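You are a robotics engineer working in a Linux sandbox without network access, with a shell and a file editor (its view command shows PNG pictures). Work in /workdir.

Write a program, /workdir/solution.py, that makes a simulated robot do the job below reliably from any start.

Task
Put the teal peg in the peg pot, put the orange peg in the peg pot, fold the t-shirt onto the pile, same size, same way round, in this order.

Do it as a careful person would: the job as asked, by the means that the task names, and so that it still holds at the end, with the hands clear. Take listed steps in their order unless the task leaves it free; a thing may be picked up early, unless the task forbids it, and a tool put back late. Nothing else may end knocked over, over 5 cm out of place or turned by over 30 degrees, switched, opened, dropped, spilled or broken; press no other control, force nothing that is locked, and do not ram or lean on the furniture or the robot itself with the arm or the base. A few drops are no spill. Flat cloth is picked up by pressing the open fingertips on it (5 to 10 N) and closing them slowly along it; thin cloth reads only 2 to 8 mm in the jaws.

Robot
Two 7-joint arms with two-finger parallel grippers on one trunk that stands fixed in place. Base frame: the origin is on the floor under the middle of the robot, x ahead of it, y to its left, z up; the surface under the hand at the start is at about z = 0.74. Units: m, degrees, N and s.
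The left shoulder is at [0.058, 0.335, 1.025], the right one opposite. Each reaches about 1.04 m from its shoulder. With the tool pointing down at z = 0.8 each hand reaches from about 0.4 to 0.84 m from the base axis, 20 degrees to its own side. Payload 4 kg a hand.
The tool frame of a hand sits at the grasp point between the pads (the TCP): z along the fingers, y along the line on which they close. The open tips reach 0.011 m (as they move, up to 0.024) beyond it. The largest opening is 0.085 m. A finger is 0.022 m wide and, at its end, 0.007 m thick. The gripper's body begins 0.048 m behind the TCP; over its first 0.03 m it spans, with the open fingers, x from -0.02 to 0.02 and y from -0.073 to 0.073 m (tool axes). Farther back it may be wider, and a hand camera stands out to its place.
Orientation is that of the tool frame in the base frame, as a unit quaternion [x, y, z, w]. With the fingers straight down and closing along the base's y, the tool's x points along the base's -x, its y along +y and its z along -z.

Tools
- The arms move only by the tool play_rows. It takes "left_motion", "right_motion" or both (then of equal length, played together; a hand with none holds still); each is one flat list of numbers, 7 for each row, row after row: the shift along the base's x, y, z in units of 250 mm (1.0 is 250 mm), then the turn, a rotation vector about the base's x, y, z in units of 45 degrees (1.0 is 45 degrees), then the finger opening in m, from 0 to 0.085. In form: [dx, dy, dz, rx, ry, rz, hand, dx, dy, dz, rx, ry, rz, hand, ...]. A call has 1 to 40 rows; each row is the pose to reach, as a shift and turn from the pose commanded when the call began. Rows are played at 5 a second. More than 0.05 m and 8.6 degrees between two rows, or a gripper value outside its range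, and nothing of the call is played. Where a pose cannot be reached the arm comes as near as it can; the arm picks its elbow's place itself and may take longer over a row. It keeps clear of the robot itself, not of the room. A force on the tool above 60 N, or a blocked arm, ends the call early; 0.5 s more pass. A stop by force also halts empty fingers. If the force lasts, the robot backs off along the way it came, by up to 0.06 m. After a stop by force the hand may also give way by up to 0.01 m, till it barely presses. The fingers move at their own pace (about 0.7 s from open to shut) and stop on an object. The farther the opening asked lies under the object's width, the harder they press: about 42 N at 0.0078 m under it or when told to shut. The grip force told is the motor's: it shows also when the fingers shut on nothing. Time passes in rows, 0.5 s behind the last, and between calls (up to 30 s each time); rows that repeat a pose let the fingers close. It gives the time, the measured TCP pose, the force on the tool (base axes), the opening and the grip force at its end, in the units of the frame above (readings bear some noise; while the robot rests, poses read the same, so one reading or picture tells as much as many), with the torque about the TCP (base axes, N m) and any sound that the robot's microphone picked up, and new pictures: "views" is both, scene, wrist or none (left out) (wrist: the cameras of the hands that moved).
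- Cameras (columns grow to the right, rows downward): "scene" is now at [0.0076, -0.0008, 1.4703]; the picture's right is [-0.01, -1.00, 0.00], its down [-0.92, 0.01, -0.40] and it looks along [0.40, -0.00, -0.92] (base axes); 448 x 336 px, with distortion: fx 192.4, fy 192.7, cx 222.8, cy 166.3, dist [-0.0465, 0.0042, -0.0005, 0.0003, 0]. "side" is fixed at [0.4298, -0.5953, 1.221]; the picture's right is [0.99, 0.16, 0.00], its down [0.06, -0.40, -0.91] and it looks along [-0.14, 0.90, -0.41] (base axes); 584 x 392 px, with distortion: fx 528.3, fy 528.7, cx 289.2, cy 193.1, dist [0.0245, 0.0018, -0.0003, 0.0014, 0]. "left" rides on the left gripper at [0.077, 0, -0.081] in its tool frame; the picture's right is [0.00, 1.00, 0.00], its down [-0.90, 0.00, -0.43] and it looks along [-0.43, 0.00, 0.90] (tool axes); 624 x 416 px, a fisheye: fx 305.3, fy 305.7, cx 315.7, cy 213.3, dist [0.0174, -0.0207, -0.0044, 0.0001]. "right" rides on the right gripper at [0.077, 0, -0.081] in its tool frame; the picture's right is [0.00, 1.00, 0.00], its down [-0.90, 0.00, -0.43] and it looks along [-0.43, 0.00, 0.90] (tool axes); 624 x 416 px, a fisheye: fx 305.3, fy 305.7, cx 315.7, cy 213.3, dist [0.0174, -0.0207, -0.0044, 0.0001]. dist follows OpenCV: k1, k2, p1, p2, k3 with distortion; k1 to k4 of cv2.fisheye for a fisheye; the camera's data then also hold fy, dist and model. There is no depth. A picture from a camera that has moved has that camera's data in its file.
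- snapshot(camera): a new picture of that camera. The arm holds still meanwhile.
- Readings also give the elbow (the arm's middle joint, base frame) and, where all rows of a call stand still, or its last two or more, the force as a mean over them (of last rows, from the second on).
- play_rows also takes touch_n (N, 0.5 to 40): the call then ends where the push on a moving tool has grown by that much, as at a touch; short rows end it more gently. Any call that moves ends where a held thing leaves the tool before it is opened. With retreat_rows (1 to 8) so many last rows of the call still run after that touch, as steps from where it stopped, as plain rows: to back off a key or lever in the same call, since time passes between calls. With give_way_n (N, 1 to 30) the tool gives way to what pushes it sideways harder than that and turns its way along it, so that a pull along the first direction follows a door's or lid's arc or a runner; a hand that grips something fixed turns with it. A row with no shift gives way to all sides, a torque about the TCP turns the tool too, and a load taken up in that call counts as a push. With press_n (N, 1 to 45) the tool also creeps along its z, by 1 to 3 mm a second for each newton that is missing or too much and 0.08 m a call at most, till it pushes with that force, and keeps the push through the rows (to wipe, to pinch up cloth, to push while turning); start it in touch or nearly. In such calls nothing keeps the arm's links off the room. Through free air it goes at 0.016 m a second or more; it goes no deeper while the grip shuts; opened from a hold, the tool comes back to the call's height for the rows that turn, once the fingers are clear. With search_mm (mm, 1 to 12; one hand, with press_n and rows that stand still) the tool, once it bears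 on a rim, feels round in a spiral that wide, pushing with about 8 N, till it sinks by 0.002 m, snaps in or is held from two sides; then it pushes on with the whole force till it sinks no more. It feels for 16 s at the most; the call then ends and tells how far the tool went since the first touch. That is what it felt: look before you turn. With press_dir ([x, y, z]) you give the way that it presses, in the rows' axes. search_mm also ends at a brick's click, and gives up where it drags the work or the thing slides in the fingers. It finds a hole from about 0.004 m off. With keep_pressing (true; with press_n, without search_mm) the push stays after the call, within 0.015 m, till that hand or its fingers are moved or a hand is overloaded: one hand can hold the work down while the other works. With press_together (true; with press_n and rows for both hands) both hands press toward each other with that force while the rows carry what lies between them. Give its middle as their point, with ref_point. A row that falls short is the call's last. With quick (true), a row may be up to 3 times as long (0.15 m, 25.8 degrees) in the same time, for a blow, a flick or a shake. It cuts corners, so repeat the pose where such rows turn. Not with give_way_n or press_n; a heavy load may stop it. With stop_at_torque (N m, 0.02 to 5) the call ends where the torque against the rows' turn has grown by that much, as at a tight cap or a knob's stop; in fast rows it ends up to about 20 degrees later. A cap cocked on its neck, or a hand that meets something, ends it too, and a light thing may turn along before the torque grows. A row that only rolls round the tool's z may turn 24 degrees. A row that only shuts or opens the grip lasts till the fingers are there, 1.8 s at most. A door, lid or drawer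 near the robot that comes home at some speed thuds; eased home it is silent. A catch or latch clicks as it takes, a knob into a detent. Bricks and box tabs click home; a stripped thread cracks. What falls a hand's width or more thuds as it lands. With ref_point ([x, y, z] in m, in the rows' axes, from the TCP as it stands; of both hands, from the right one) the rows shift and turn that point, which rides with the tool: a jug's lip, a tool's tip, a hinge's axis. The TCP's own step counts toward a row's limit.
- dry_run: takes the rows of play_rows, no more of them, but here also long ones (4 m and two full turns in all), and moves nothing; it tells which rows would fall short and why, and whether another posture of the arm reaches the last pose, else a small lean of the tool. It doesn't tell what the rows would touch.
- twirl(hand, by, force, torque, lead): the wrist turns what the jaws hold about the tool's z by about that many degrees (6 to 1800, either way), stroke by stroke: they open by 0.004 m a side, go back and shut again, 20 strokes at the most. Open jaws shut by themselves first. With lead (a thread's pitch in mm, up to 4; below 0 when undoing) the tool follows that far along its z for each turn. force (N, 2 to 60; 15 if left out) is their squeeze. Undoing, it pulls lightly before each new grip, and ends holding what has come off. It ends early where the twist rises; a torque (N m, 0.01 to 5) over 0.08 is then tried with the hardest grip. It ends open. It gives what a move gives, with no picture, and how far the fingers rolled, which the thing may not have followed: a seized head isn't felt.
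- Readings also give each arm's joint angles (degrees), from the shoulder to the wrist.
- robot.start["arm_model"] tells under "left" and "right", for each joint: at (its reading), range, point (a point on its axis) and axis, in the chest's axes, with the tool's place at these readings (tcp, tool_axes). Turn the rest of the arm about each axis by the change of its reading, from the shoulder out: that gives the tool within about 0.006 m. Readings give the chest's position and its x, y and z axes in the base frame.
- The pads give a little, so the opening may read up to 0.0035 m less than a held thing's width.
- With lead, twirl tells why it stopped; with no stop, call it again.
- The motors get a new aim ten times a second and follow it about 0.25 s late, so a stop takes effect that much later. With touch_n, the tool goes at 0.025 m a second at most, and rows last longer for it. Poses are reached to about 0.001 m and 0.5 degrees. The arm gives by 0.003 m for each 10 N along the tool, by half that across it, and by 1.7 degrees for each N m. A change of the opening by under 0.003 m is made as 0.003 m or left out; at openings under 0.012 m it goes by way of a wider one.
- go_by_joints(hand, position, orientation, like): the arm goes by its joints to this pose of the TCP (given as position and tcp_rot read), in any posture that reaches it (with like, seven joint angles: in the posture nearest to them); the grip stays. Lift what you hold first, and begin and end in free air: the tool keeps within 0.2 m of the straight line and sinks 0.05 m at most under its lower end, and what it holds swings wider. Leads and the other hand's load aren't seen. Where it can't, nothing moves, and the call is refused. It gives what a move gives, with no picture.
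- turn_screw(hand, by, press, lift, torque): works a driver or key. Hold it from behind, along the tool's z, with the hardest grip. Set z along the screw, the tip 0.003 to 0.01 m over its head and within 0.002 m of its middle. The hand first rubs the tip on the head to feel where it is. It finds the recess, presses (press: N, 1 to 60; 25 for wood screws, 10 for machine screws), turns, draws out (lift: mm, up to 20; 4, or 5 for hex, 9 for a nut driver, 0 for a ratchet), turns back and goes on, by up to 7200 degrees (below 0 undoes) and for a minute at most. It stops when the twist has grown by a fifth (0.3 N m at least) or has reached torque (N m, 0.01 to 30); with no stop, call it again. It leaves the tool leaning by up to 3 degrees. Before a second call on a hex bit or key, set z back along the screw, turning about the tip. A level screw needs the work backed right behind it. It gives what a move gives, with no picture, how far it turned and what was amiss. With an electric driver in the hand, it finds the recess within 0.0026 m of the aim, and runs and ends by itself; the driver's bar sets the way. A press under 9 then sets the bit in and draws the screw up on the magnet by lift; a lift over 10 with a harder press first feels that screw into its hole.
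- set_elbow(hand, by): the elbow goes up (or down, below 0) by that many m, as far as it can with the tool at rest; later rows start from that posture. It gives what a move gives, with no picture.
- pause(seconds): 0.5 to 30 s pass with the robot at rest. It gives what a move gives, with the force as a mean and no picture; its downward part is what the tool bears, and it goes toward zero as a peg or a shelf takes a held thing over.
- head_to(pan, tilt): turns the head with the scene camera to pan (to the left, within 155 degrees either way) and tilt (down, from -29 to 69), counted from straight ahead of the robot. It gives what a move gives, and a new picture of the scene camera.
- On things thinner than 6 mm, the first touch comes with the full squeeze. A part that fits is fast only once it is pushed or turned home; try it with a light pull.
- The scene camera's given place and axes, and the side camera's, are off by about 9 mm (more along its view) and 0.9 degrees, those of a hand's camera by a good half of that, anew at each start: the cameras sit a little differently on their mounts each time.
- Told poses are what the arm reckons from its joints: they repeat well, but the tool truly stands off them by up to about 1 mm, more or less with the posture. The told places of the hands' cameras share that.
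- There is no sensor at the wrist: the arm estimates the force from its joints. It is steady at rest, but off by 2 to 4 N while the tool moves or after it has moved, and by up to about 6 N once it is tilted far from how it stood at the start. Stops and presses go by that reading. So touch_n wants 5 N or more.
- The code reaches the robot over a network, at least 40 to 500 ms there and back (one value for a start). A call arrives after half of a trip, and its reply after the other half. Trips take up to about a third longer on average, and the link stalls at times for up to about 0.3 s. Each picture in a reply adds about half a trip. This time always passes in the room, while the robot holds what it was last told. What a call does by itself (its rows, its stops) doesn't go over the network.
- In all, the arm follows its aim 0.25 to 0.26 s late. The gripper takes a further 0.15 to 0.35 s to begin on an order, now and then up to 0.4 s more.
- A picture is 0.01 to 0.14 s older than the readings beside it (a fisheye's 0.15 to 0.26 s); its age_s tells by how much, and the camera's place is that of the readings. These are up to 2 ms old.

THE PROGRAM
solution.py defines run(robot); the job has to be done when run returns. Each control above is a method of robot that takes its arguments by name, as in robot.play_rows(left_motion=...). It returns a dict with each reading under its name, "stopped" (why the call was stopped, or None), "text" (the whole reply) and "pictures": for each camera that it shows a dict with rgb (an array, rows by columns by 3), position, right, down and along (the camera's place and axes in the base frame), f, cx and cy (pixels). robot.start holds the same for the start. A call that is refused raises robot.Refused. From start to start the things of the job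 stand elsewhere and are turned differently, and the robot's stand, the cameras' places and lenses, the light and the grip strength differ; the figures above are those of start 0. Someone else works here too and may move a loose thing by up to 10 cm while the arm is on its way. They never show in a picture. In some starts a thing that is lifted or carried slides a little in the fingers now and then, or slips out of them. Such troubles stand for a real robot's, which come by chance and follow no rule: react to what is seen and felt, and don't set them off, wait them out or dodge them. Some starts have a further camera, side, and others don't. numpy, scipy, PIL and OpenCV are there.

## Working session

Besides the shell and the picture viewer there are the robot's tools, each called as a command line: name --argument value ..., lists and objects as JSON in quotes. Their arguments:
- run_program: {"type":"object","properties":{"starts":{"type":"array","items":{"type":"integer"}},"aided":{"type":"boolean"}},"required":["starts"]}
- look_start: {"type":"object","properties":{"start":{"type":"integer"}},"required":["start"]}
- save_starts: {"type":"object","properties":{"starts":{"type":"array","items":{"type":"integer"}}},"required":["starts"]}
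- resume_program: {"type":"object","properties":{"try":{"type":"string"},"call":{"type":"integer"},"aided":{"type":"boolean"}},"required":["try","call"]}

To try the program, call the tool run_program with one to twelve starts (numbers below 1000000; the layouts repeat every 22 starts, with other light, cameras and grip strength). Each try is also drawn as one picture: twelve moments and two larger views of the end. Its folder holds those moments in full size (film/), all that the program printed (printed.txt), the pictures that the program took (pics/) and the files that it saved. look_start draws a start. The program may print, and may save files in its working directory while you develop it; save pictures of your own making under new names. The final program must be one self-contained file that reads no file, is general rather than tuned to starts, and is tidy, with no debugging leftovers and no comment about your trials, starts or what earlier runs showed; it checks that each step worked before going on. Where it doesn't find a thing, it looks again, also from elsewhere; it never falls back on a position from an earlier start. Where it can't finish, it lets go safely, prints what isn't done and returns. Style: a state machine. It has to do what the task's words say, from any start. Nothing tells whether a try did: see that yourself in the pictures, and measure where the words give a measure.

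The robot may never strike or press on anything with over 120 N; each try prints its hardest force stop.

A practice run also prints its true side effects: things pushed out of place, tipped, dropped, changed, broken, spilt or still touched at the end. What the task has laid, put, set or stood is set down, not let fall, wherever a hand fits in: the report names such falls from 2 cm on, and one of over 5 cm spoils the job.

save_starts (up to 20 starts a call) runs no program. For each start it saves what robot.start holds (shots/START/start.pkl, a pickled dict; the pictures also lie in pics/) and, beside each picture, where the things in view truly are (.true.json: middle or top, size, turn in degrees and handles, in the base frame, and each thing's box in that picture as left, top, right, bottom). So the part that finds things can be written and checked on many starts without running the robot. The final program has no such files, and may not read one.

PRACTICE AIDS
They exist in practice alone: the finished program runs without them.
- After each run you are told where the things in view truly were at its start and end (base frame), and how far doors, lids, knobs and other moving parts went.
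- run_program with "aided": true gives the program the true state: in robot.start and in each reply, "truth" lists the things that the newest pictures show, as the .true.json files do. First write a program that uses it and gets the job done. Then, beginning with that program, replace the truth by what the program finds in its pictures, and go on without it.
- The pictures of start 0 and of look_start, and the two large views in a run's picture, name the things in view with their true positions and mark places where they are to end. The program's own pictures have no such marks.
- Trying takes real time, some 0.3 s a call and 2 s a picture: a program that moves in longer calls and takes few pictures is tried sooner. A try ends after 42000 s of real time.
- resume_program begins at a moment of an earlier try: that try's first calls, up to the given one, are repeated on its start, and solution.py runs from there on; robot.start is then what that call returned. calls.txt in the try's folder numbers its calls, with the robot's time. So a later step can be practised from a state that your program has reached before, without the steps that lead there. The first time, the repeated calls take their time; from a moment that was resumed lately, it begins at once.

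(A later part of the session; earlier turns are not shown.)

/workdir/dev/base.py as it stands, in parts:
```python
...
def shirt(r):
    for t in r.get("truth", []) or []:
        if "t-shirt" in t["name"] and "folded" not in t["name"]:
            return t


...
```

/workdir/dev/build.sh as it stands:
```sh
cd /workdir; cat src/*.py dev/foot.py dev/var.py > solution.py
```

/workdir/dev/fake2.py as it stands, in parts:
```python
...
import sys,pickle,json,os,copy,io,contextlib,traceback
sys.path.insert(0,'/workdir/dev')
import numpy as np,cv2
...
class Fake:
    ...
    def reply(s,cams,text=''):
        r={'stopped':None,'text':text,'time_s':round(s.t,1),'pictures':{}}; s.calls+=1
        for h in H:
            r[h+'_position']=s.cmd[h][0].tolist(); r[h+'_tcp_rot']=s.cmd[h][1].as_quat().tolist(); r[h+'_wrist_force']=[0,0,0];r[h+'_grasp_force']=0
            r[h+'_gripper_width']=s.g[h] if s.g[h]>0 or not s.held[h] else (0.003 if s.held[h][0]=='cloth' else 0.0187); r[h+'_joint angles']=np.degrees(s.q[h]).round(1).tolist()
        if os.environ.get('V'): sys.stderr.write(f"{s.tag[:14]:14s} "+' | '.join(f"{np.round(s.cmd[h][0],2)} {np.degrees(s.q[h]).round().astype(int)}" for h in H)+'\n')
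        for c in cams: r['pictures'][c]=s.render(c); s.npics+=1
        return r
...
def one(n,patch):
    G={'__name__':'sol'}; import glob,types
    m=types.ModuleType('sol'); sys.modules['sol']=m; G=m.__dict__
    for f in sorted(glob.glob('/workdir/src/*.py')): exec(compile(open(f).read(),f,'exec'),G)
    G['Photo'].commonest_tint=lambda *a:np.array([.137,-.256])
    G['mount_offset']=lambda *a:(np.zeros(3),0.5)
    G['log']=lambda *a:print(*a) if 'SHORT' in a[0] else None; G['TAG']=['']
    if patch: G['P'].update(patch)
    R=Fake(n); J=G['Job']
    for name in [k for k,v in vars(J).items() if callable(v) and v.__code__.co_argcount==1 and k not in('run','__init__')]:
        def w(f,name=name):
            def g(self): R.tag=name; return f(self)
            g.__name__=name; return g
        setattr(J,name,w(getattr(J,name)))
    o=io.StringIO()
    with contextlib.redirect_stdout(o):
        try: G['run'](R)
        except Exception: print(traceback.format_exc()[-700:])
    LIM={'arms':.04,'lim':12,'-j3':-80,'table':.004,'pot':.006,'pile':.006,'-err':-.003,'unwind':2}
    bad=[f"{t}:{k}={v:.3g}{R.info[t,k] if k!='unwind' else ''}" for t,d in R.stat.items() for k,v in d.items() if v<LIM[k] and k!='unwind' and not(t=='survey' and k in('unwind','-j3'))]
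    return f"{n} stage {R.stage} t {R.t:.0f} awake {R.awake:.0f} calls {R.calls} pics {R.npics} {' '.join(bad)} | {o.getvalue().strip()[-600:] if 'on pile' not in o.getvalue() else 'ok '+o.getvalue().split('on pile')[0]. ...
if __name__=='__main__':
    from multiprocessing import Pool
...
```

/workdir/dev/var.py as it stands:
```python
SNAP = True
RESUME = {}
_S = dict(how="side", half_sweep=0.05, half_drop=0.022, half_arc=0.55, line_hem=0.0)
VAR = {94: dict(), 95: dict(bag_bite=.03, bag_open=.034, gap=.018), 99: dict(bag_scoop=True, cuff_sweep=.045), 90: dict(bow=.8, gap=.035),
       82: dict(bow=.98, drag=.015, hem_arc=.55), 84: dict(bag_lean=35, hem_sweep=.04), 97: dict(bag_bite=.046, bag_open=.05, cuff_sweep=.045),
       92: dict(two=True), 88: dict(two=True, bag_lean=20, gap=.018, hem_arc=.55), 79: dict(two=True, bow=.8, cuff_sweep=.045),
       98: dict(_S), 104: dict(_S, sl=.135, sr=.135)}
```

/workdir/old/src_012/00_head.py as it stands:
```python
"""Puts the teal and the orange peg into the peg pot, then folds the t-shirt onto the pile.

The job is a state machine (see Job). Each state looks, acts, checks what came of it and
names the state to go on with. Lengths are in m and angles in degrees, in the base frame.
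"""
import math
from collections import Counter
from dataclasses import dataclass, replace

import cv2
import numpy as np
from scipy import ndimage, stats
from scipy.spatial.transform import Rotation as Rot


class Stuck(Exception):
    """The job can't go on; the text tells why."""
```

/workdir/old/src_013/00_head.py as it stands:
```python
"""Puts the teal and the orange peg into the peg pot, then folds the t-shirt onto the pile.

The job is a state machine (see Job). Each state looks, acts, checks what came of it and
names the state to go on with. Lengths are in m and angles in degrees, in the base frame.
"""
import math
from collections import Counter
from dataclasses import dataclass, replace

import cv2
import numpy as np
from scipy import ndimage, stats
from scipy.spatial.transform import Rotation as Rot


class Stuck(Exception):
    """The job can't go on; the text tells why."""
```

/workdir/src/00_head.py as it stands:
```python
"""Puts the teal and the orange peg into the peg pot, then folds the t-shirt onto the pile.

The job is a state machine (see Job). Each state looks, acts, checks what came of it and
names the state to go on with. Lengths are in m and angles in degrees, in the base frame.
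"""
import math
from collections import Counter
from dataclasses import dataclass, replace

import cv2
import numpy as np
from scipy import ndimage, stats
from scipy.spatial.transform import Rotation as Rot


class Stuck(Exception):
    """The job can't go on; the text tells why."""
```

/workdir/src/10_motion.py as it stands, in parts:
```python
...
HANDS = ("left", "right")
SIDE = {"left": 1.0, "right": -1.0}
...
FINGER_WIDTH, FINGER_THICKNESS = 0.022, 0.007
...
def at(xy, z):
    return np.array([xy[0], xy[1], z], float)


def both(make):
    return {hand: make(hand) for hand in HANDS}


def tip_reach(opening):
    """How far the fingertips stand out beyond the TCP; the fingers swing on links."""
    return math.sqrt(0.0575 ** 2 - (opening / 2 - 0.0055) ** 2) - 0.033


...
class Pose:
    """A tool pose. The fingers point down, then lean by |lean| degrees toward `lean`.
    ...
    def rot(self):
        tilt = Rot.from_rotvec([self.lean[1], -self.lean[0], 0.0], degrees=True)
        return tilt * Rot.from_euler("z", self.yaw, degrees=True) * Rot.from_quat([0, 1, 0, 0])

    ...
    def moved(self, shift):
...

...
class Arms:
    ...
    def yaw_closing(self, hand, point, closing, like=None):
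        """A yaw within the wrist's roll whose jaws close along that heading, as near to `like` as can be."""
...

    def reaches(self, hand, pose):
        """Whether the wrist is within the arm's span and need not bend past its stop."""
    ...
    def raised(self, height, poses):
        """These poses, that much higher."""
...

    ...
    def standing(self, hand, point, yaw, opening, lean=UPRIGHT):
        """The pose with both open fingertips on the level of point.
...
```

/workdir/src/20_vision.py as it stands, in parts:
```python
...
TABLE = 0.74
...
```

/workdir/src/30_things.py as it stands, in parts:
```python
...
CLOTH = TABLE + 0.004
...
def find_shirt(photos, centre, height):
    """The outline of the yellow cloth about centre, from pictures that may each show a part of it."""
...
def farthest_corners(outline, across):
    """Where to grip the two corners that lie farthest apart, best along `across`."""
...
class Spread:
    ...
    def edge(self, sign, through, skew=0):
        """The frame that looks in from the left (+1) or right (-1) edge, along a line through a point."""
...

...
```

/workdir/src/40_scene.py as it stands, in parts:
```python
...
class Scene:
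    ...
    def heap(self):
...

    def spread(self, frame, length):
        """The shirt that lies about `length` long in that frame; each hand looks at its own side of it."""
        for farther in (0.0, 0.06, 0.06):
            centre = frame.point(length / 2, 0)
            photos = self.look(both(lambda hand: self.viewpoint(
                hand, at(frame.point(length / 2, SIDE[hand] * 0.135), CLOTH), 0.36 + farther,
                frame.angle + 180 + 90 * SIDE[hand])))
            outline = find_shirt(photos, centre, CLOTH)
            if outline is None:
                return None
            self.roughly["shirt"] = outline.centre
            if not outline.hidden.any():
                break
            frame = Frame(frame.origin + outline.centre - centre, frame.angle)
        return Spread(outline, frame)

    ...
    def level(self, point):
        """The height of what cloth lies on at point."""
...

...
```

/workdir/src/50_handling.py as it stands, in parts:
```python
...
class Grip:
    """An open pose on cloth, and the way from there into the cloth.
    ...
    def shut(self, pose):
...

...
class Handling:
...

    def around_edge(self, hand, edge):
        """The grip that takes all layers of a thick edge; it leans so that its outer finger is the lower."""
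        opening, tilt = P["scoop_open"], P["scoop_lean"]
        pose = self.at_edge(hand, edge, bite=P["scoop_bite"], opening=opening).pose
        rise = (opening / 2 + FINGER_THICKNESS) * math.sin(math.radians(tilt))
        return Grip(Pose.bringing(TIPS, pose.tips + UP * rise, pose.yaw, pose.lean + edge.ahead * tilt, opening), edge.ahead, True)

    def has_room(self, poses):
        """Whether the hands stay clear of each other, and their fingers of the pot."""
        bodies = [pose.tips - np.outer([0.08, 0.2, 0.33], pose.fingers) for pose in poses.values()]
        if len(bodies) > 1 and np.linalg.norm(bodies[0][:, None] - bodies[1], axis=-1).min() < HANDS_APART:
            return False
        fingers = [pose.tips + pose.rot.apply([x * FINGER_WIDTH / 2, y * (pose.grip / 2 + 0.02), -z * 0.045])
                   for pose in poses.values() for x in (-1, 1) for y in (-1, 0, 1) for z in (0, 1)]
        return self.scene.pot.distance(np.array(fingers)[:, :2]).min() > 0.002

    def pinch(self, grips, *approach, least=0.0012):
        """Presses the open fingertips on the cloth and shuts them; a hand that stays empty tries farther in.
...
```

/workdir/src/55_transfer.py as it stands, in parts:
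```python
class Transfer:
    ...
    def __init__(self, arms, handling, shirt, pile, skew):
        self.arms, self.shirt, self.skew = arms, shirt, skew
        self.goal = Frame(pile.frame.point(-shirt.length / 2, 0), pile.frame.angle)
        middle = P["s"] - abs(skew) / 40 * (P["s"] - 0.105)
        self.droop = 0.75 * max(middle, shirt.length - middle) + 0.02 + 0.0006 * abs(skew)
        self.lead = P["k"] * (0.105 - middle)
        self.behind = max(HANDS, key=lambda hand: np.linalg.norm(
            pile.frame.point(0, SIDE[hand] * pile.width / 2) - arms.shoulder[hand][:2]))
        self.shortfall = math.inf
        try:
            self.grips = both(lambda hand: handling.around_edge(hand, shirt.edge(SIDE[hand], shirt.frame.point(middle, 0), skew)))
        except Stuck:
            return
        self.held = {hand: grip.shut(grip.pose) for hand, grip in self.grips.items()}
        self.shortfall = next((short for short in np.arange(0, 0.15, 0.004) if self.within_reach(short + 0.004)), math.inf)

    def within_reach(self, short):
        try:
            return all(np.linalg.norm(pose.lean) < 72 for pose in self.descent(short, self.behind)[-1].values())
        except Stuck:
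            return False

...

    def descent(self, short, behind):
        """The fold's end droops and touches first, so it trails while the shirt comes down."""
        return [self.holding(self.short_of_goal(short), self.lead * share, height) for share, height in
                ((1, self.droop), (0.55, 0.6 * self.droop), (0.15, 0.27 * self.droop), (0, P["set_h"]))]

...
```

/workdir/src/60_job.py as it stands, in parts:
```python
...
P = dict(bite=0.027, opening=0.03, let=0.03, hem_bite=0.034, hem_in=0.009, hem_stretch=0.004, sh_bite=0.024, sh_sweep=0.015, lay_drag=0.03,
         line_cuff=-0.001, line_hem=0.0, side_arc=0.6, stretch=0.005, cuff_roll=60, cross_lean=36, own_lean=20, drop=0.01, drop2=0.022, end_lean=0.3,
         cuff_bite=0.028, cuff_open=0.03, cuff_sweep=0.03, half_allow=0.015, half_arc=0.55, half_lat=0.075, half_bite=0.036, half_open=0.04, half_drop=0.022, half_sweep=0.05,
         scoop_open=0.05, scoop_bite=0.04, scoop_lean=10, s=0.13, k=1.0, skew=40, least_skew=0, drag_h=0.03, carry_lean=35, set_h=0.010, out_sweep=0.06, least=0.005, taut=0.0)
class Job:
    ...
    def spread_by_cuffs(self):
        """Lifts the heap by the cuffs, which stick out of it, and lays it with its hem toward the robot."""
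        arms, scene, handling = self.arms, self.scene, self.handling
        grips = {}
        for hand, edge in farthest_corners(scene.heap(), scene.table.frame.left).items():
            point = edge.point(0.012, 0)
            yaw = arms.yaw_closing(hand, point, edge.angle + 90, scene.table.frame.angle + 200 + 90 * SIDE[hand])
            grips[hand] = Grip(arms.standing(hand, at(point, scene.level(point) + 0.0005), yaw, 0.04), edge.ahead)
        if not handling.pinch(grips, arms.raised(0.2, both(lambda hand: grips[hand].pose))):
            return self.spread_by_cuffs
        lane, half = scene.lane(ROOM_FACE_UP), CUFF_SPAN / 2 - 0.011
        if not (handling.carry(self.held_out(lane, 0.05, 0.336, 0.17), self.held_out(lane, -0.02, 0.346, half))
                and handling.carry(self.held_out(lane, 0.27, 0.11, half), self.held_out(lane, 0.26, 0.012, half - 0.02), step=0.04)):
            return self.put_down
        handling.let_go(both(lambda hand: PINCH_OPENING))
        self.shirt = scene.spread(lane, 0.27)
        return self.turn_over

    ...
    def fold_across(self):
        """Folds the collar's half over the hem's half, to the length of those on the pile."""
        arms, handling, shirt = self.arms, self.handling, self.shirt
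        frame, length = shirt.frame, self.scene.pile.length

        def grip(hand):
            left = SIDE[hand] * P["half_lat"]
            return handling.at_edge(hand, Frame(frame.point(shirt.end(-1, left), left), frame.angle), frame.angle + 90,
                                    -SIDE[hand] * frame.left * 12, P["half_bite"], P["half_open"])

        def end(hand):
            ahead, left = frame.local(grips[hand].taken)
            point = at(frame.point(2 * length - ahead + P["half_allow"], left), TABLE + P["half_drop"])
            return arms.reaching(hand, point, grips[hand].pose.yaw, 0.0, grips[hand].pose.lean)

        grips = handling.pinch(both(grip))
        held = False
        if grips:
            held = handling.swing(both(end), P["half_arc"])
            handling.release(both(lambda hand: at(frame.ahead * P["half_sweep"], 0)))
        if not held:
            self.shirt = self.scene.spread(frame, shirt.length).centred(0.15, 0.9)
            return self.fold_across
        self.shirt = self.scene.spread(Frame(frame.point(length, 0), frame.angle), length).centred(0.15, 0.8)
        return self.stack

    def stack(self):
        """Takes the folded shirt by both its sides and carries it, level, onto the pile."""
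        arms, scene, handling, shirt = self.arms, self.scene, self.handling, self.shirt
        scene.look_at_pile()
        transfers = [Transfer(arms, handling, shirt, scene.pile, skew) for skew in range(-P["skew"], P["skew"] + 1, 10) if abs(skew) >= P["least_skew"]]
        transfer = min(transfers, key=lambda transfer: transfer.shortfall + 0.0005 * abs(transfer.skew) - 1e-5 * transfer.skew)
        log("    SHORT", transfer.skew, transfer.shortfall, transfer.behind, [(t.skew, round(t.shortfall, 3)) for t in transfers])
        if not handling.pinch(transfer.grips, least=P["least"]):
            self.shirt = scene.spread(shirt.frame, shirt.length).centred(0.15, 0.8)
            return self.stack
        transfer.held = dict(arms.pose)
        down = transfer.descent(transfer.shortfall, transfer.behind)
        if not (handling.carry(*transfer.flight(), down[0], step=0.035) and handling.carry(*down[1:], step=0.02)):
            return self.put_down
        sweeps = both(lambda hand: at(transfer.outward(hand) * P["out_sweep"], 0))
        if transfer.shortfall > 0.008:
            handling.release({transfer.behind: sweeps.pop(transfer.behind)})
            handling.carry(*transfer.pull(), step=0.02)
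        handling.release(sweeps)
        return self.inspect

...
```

```bash
cd /workdir && python - <<'E'
p='dev/fake2.py'; s=open(p).read()
s=s.replace("(0.003 if s.held[h][0]=='cloth'","(0.007 if s.held[h][0]=='cloth'")
s=s.replace("print(traceback.format_exc()[-700:])","print(' '.join(traceback.format_exc().split()[-30:]))")
s=s.replace("G['log']=lambda *a:print(*a) if 'SHORT' in a[0] else None","G['log']=lambda *a:print(*a[:4]) if 'SHORT' in a[0] else None")
s=s.replace("LIM={'arms':.04,'lim':12,'-j3':-80,","LIM={'arms':.02,'lim':6,'-j3':-110,")
open(p,'w').write(s)

p='src/50_handling.py'; s=open(p).read()
a=s.index('    def around_edge(self'); b=s.index('    def has_room')
s=s[:a]+'''    def around_edge(self, hand, edge):
        """The grip that takes all layers of a thick edge; it leans so that its outer finger is the lower."""
        arms, opening, tilt = self.arms, P["scoop_open"], P["scoop_lean"]
        point = edge.point(P["scoop_bite"] - opening / 2, 0)
        yaw = arms.yaw_closing(hand, point, edge.angle)
        for sideways in sorted(range(-50, 51, 2), key=abs):
            pose = Pose(at(point, TABLE), yaw, edge.ahead * tilt + edge.left * sideways, opening)
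            corners = [[x * FINGER_WIDTH / 2, y * (opening / 2 + FINGER_THICKNESS), tip_reach(opening)] for x in (-1, 1) for y in (-1, 1)]
            middle, lowest = pose.rot.apply(np.mean(corners, axis=0)), pose.rot.apply(corners)[:, 2].min()
            grip = Grip(pose.moved(at(-middle, -lowest - 0.001)), edge.ahead, True)
            if arms.reaches(hand, grip.pose) and arms.reaches(hand, grip.shut(grip.pose)):
                return grip
        raise Stuck(f"the {hand} hand can't reach {np.round(point, 2)}")

'''+s[b:]
open(p,'w').write(s)

p='src/40_scene.py'; s=open(p).read()
s=s.replace('''            outline = find_shirt(photos, centre, CLOTH)
            if outline is None:
                return None
            self.roughly["shirt"] = outline.centre
''','''            outline = find_shirt(photos, centre, CLOTH) or self.heap()
            self.roughly["shirt"] = outline.centre
''')
open(p,'w').write(s)
E
python dev/fake2.py "range(22)" "{}" 2>&1 | cut -c1-330
```

```text
0 stage 7 t 248 awake 82 calls 94 pics 23  | ok SHORT 0 0.0 left
1 stage 7 t 249 awake 82 calls 94 pics 23  | ok SHORT 0 0.0 left
2 stage 7 t 250 awake 82 calls 94 pics 23  | ok SHORT 0 0.0 left
3 stage 7 t 259 awake 82 calls 96 pics 23  | ok SHORT 0 0.0 left
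4 stage 7 t 252 awake 82 calls 94 pics 23  | ok SHORT 0 0.0 left
5 stage 7 t 249 awake 81 calls 93 pics 23 put_teal_peg:pot=0.00461(c14 [0.55 0.27 0.77] [ 0.35 -0.52  1.06]) turn_over:-j3=-130(c42 [0.76 0.11 0.77] [ 0.76 -0.19  0.77]) smooth_out:-j3=-145(c46 [0.36 0.08 0.76] [ 0.36 -0.17  0.76]) | ok SHORT 0 0.0 left
6 stage 7 t 254 awake 82 calls 96 pics 23 put_orange_peg:lim=5.1(c20 [  39   32  -12  139   45   25 -170] [-33   6   0  98   0  76   1]) | ok SHORT 0 0.0 left
7 stage 7 t 252 awake 82 calls 95 pics 23  | ok SHORT 10 0.0 left
8 stage 7 t 256 awake 82 calls 95 pics 23  | ok SHORT 0 0.0 left
9 stage 7 t 258 awake 81 calls 95 pics 23  | ok SHORT 10 0.004 left
10 stage 7 t 254 awake 83 calls 94 pics 23  | ok SHORT 0 0.0 left
11 stage 7 t 245 awake 76 calls 93 pics 22  | SHORT 40 0.008 left
Giving up, as the left hand can't reach [ 0.46 -0.6   0.8 ]: the teal peg isn't in the pot; the orange peg isn't in the pot; the t-shirt isn't folded on the pile
12 stage 8 t 271 awake 89 calls 97 pics 23  | ok SHORT 40 0.052000000000000005 left
13 stage 7 t 255 awake 82 calls 94 pics 23  | ok SHORT 0 0.0 left
14 stage 0 t 61 awake 0 calls 29 pics 9  | Giving up, as the right hand can't reach [0.82 0.35 0.74]: the teal peg isn't in the pot; the orange peg isn't in the pot; the t-shirt isn't folded on the pile
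15 stage 8 t 265 awake 88 calls 98 pics 23  | ok SHORT 0 0.016 left
16 stage 7 t 250 awake 81 calls 93 pics 23  | ok SHORT 0 0.0 left
17 stage 7 t 262 awake 81 calls 95 pics 23  | ok SHORT 0 0.0 left
18 stage 7 t 257 awake 82 calls 95 pics 23  | ok SHORT 0 0.0 left
19 stage 7 t 251 awake 82 calls 94 pics 23  | ok SHORT 0 0.0 left
20 stage 7 t 256 awake 83 calls 94 pics 23  | ok SHORT 30 0.0 left
21 stage 0 t 74 awake 0 calls 33 pics 12  | Giving up, as the step spread_by_cuffs keeps failing: the teal peg isn't in the pot; the orange peg isn't in the pot; the t-shirt isn't folded on the pile
```

```bash
cd /workdir && python - <<'E'
p='src/55_transfer.py'; s=open(p).read()
s=s.replace('''        self.held = {hand: grip.shut(grip.pose) for hand, grip in self.grips.items()}
        self.shortfall = next((short for short in np.arange(0, 0.15, 0.004) if self.within_reach(short + 0.004)), math.inf)
''','''        self.plan({hand: grip.shut(grip.pose) for hand, grip in self.grips.items()})

    def plan(self, held):
        self.held = held
        self.shortfall = next((short for short in np.arange(0, 0.15, 0.004) if self.within_reach(short)), math.inf)
''').replace("self.descent(short, self.behind)","self.descent(short)").replace("def descent(self, short, behind)","def descent(self, short)")
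open(p,'w').write(s)
p='src/60_job.py'; s=open(p).read()
s=s.replace('''        transfer.held = dict(arms.pose)
        down = transfer.descent(transfer.shortfall, transfer.behind)''','''        transfer.plan(dict(arms.pose))
        down = transfer.descent(transfer.shortfall)''')
open(p,'w').write(s)
E
python dev/fake2.py "[9,11,12,15,20]" "{}" 2>&1 | cut -c1-330;python dev/fake2.py "[11,12,15,20]" "dict(skew=20)" 2>&1 | cut -c1-330; python - <<'E'
import sys; sys.path.insert(0,'/workdir/dev')
import re
src=open('/workdir/dev/fake2.py').read().split("if __name__")[0]
src=src.replace("    if patch: G['P'].update(patch)","""    _h=G['Handling'].has_room
    def hr(self,poses):
        v=_h(self,poses)
        if not v: print('NOROOM',{h:(np.round(p.tips,3),round(p.yaw),np.round(p.lean)) for h,p in poses.items()},self.scene.pot.centre)
        return v
    G['Handling'].has_room=hr""")
exec(src); print(one(21,{}))
E
```

```text
9 stage 7 t 258 awake 81 calls 95 pics 23  | ok SHORT 20 0.0 left
11 stage 8 t 265 awake 88 calls 98 pics 23  | ok SHORT 40 0.012 left
12 stage 8 t 271 awake 89 calls 97 pics 23  | ok SHORT 40 0.056 left
15 stage 8 t 265 awake 88 calls 98 pics 23  | ok SHORT 0 0.02 left
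20 stage 7 t 256 awake 83 calls 94 pics 23  | ok SHORT 30 0.0 left
11 stage 8 t 261 awake 88 calls 97 pics 23  | ok SHORT 20 0.07200000000000001 left
12 stage 8 t 266 awake 88 calls 96 pics 23  | ok SHORT 20 0.092 left
15 stage 8 t 265 awake 88 calls 98 pics 23  | ok SHORT 0 0.02 left
20 stage 8 t 258 awake 87 calls 96 pics 23  | ok SHORT 20 0.028 left
21 stage 0 t 74 awake 0 calls 33 pics 12  | 39]), 186, array([-0., -0.])), 'right': (array([0.717, 0.167, 0.747]), 163, array([ 45., -14.]))} [0.77989634 0.66997488]
NOROOM {'left': (array([0.548, 0.271, 0.739]), 186, array([-0., -0.])), 'right': (array([0.717, 0.167, 0.747]), 163, array([ 45., -14.]))} [0.77989634 0.66997488]
NOROOM {'left': (array([0.548, 0.271, 0.739]), 186, array([-0., -0.])), 'right': (array([0.717, 0.167, 0.746]), 168, array([35., -8.]))} [0.77989634 0.66997488]
Giving up, as the step spread_by_cuffs keeps failing: the teal peg isn't in the pot; the orange peg isn't in the pot; the t-shirt isn't folded on the pile
```

```bash
cd /workdir && python - <<'E'
p='src/60_job.py'; s=open(p).read()
a=s.index('        grips = {}\n        for hand, edge in farthest_corners'); b=s.index('        if not handling.pinch(grips, arms.raised(0.2, both(')
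s=s[:a]+'''        cuffs = farthest_corners(scene.heap(), scene.table.frame.left)

        def grip(hand, twist):
            point = cuffs[hand].point(0.012, 0)
            yaw = arms.yaw_closing(hand, point, cuffs[hand].angle + 90 + twist, scene.table.frame.angle + 200 + 90 * SIDE[hand])
            return Grip(arms.standing(hand, at(point, scene.level(point) + 0.0005), yaw, 0.04), cuffs[hand].ahead)

        for twists in sorted(product(range(-60, 61, 20), repeat=2), key=np.linalg.norm):
            grips = {hand: grip(hand, twist) for hand, twist in zip(HANDS, twists)}
            if handling.has_room(both(lambda hand: grips[hand].pose)):
                break
'''+s[b:]
open(p,'w').write(s)
p='src/00_head.py'; s=open(p).read()
s=s.replace("from dataclasses import dataclass, replace\n","from dataclasses import dataclass, replace\nfrom itertools import product\n")
open(p,'w').write(s)
E
python dev/fake2.py "[21]" "{}" 2>&1 | cut -c1-630; V=1 python dev/fake2.py "[21]" "{}" 2>&1 | sed -n 26,100p | cut -c1-150 | awk 'NR%2==1'
```

```text
21 stage 7 t 266 awake 82 calls 95 pics 23 fold_across:arms=0.00623(c77 [0.43 0.32 0.76] [0.43 0.16 0.76]) | ok SHORT 0 0.0 left
put_orange_peg [0.78 0.65 0.87] [-25  67  -3  28   2  69  16] | [ 0.35 -0.52  1.06] [-35   6  -1  98   0  76   0]
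put_orange_peg [0.65 0.65 1.02] [-29  51   0  33   0  90   1] | [ 0.35 -0.52  1.06] [-35   6  -1  98   0  76   0]
spread_by_cuff [0.55 0.27 0.79] [  3  42  -5  96   5  42 -16] | [0.71 0.17 0.8 ] [ 37  74 -17  29  29  59 -33]
spread_by_cuff [0.55 0.27 0.76] [  4  46  -5  97   6  38 -17] | [0.71 0.17 0.76] [ 37  76 -17  31  29  56 -34]
spread_by_cuff [0.66 0.46 0.78] [ -5  57  16  67 -15  58 -69] | [0.66 0.07 0.78] [ 26  74 -34  34  34  74  46]
spread_by_cuff [0.66 0.46 0.88] [ -4  50  17  62 -14  70 -70] | [0.66 0.07 0.88] [ 26  66 -35  31  32  81  47]
turn_over      [0.48 0.41 0.79] [-24  38 -19 109  20  36  83] | [0.48 0.12 0.79] [ 29  62 -41  65  39  66  20]
turn_over      [0.48 0.41 0.76] [-22  42 -16 110  21  31  81] | [0.48 0.12 0.76] [ 30  64 -40  66  40  63  20]
turn_over      [0.81 0.39 0.77] [ -9  74 -21  29  22  70  89] | [0.8  0.09 0.77] [ 21  79 -39  30  46  50  47]
turn_over      [0.62 0.36 1.02] [  2  36  11  61  -6  83 -82] | [0.59 0.1  1.02] [  34   52  -19   33   15   88 -134]
smooth_out     [0.45 0.37 0.76] [-23  41 -25 116  33  30  74] | [0.45 0.12 0.76] [  40   57  -19   72   19   54 -142]
smooth_out     [0.88 0.37 1.17] [-10  49 -31  29  29  62  85] | [0.88 0.1  1.16] [  23   54  -17   32   21   31 -126]
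smooth_out     [0.44 0.37 0.83] [-29  33 -31 115  26  40  71] | [0.44 0.11 0.83] [  40   51  -18   71   16   60 -145]
fold_first_sid [0.35 0.52 1.06] [-31   6   3  98   0  76   1] | [0.59 0.1  1.02] [  34   52  -18   33   15   88 -134]
fold_first_sid [0.35 0.52 1.06] [-31   6   3  98   0  76   1] | [0.51 0.44 0.76] [ 60  80 -22  30  52  42 -48]
fold_first_sid [0.35 0.52 1.06] [-31   6   3  98   0  76   1] | [0.51 0.44 0.77] [ 60  79 -22  30  51  43 -47]
fold_first_sid [0.8  0.39 0.77] [-8 62 -6 61  6 37  2] | [0.51 0.44 0.77] [ 60  79 -22  30  51  43 -47]
fold_first_sid [0.8  0.31 0.77] [ 1 61 -4 61  6 38 -6] | [0.52 0.24 0.77] [ 44  68 -26  47  31  59 -86]
fold_first_sid [0.8  0.28 0.92] [ 3 52 -3 51  5 57 -7] | [0.5  0.14 0.86] [ 28  49 -38  81  46  46 -40]
fold_second_si [0.61 0.36 1.02] [  4  35  16  63  -9  83 -80] | [ 0.35 -0.52  1.06] [-33   6   1  98   0  76   0]
fold_second_si [0.52 0.04 0.79] [ 23  48 -15  85  15  49  -4] | [ 0.35 -0.52  1.06] [-33   6   1  98   0  76   0]
fold_second_si [0.52 0.04 0.76] [ 24  51 -14  86  16  45  -4] | [ 0.35 -0.52  1.06] [-33   6   1  98   0  76   0]
fold_second_si [0.51 0.05 0.77] [ 29  44   2 126  19 -26  -8] | [0.79 0.1  0.79] [ 36  74  -7  32  35  50 -53]
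fold_second_si [0.51 0.05 0.77] [ 29  44   2 126  19 -26  -8] | [0.79 0.1  0.76] [ 36  77  -6  32  35  47 -55]
fold_second_si [0.52 0.28 0.84] [-13  33 -21 109  10  31 -32] | [0.79 0.21 0.82] [ 45  76   2  32  40  36 -70]
fold_second_si [0.61 0.36 1.02] [ -9  36 -11  62   7  83 -91] | [0.58 0.1  1.02] [  38   50   -6   36    5   87 -131]
fold_across    [0.43 0.32 0.76] [-41  49 -47 119  45  32  55] | [0.43 0.16 0.76] [ 29  61 -41  78  39  45  14]
fold_across    [0.81 0.32 0.79] [-15  78 -51  30  39  73  83] | [0.8  0.16 0.78] [ 21  82 -48  28  42  44  52]
fold_across    [0.72 0.36 1.02] [ -9  52 -26  33  21  93 -94] | [0.67 0.08 1.01] [  30   56  -19   28   17   81 -128]
stack          [0.35 0.52 1.06] [-72   9 -45  97   7  77  -6] | [ 0.57 -0.15  1.06] [  0  38 -43  58  25  92 -15]
stack          [0.75 0.33 0.77] [-15  75 -42  38  31  75  -8] | [0.74 0.16 0.77] [ 32  77 -27  30  40  53 -51]
stack          [ 0.54 -0.09  0.93] [ 14  36 -31  96  11  19 -75] | [ 0.61 -0.21  0.93] [-23  66 -65  53  21  90   8]
stack          [ 0.53 -0.02  0.88] [  5  38 -34 107  15   9 -71] | [ 0.66 -0.24  0.88] [-19  75 -62  35  25  98  16]
inspect        [0.35 0.52 1.06] [-33   6   1  98   0  76   1] | [ 0.66 -0.24  0.88] [-19  75 -62  35  25  98  16]
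inspect        [0.35 0.52 1.06] [-33   6   1  98   0  76   1] | [ 0.35 -0.52  1.06] [-33   6   1  98   0  76   0]
21 stage 7 t 266 awake 82 calls 95 pics 23 fold_across:arms=0.00623(c77 [0.43 0.32 0.76] [0.43 0.16 0.76]) | ok SHORT 0 0.0 left
```

```bash
cd /workdir && python - <<'E'
p='src/60_job.py'; s=open(p).read()
s=s.replace('''        frame, length = shirt.frame, self.scene.pile.length

''','''        frame, length = shirt.frame, self.scene.pile.length
        yaw = frame.angle + (270 if frame.origin @ frame.left > 0 else 90)

''').replace('''left), frame.angle), frame.angle + 90,
                                    -SIDE[hand] * frame.left * 12''','''left), frame.angle), yaw,
                                    -SIDE[hand] * frame.left * 12''')
open(p,'w').write(s)
open('dev/var.py','w').write('''SNAP = True
RESUME = {}
VAR = {99: dict(), 121: dict(skew=20), 100: dict(), 122: dict(skew=20, drag_h=.08), 108: dict(sh_sweep=.03), 103: dict(sh_sweep=.03), 97: dict(),
       87: dict(s=.12), 105: dict(s=.115, sh_sweep=.03), 106: dict(s=.14), 107: dict(taut=.004, sh_sweep=.03), 110: dict(s=.125, carry_lean=50)}
''')
E
python dev/fake2.py "range(22)" "{}" 2>&1 | cut -c1-230; sh dev/build.sh; python -c "import solution" 2>&1 | tail -1
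```

```text
0 stage 7 t 248 awake 82 calls 94 pics 23  | ok SHORT 0 0.0 left
1 stage 7 t 249 awake 82 calls 94 pics 23  | ok SHORT 0 0.0 left
2 stage 7 t 250 awake 82 calls 94 pics 23  | ok SHORT 0 0.0 left
3 stage 7 t 259 awake 82 calls 96 pics 23  | ok SHORT 0 0.0 left
4 stage 7 t 252 awake 82 calls 94 pics 23  | ok SHORT 0 0.0 left
5 stage 7 t 249 awake 81 calls 93 pics 23 put_teal_peg:pot=0.00461(c14 [0.55 0.27 0.77] [ 0.35 -0.52  1.06]) turn_over:-j3=-130(c42 [0.76 0.11 0.77] [ 0.76 -0.19  0.77]) smooth_out:-j3=-145(c46 [0.36 0.08 0.76] [ 0.36 -0.17  0.76]
6 stage 7 t 254 awake 82 calls 96 pics 23 put_orange_peg:lim=5.1(c20 [  39   32  -12  139   45   25 -170] [-33   6   0  98   0  76   1]) | ok SHORT 0 0.0 left
7 stage 7 t 252 awake 82 calls 95 pics 23  | ok SHORT 10 0.0 left
8 stage 7 t 256 awake 82 calls 95 pics 23  | ok SHORT 0 0.0 left
9 stage 7 t 258 awake 81 calls 95 pics 23  | ok SHORT 20 0.0 left
10 stage 7 t 254 awake 83 calls 94 pics 23  | ok SHORT 0 0.0 left
11 stage 8 t 265 awake 88 calls 98 pics 23  | ok SHORT 40 0.012 left
12 stage 8 t 271 awake 89 calls 97 pics 23  | ok SHORT 40 0.056 left
13 stage 7 t 255 awake 82 calls 94 pics 23  | ok SHORT 0 0.0 left
14 stage 0 t 61 awake 0 calls 29 pics 9  | Giving up, as the right hand can't reach [0.82 0.35 0.74]: the teal peg isn't in the pot; the orange peg isn't in the pot; the t-shirt isn't folded on the pile
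15 stage 8 t 265 awake 88 calls 98 pics 23  | ok SHORT 0 0.02 left
16 stage 7 t 250 awake 81 calls 93 pics 23  | ok SHORT 0 0.0 left
17 stage 7 t 262 awake 81 calls 95 pics 23  | ok SHORT 0 0.0 left
18 stage 7 t 257 awake 82 calls 95 pics 23  | ok SHORT 0 0.0 left
19 stage 7 t 251 awake 82 calls 94 pics 23  | ok SHORT 0 0.0 left
20 stage 7 t 256 awake 83 calls 94 pics 23  | ok SHORT 30 0.0 left
21 stage 7 t 262 awake 82 calls 94 pics 23  | ok SHORT 0 0.0 left
AttributeError: 'NoneType' object has no attribute 'group'
```

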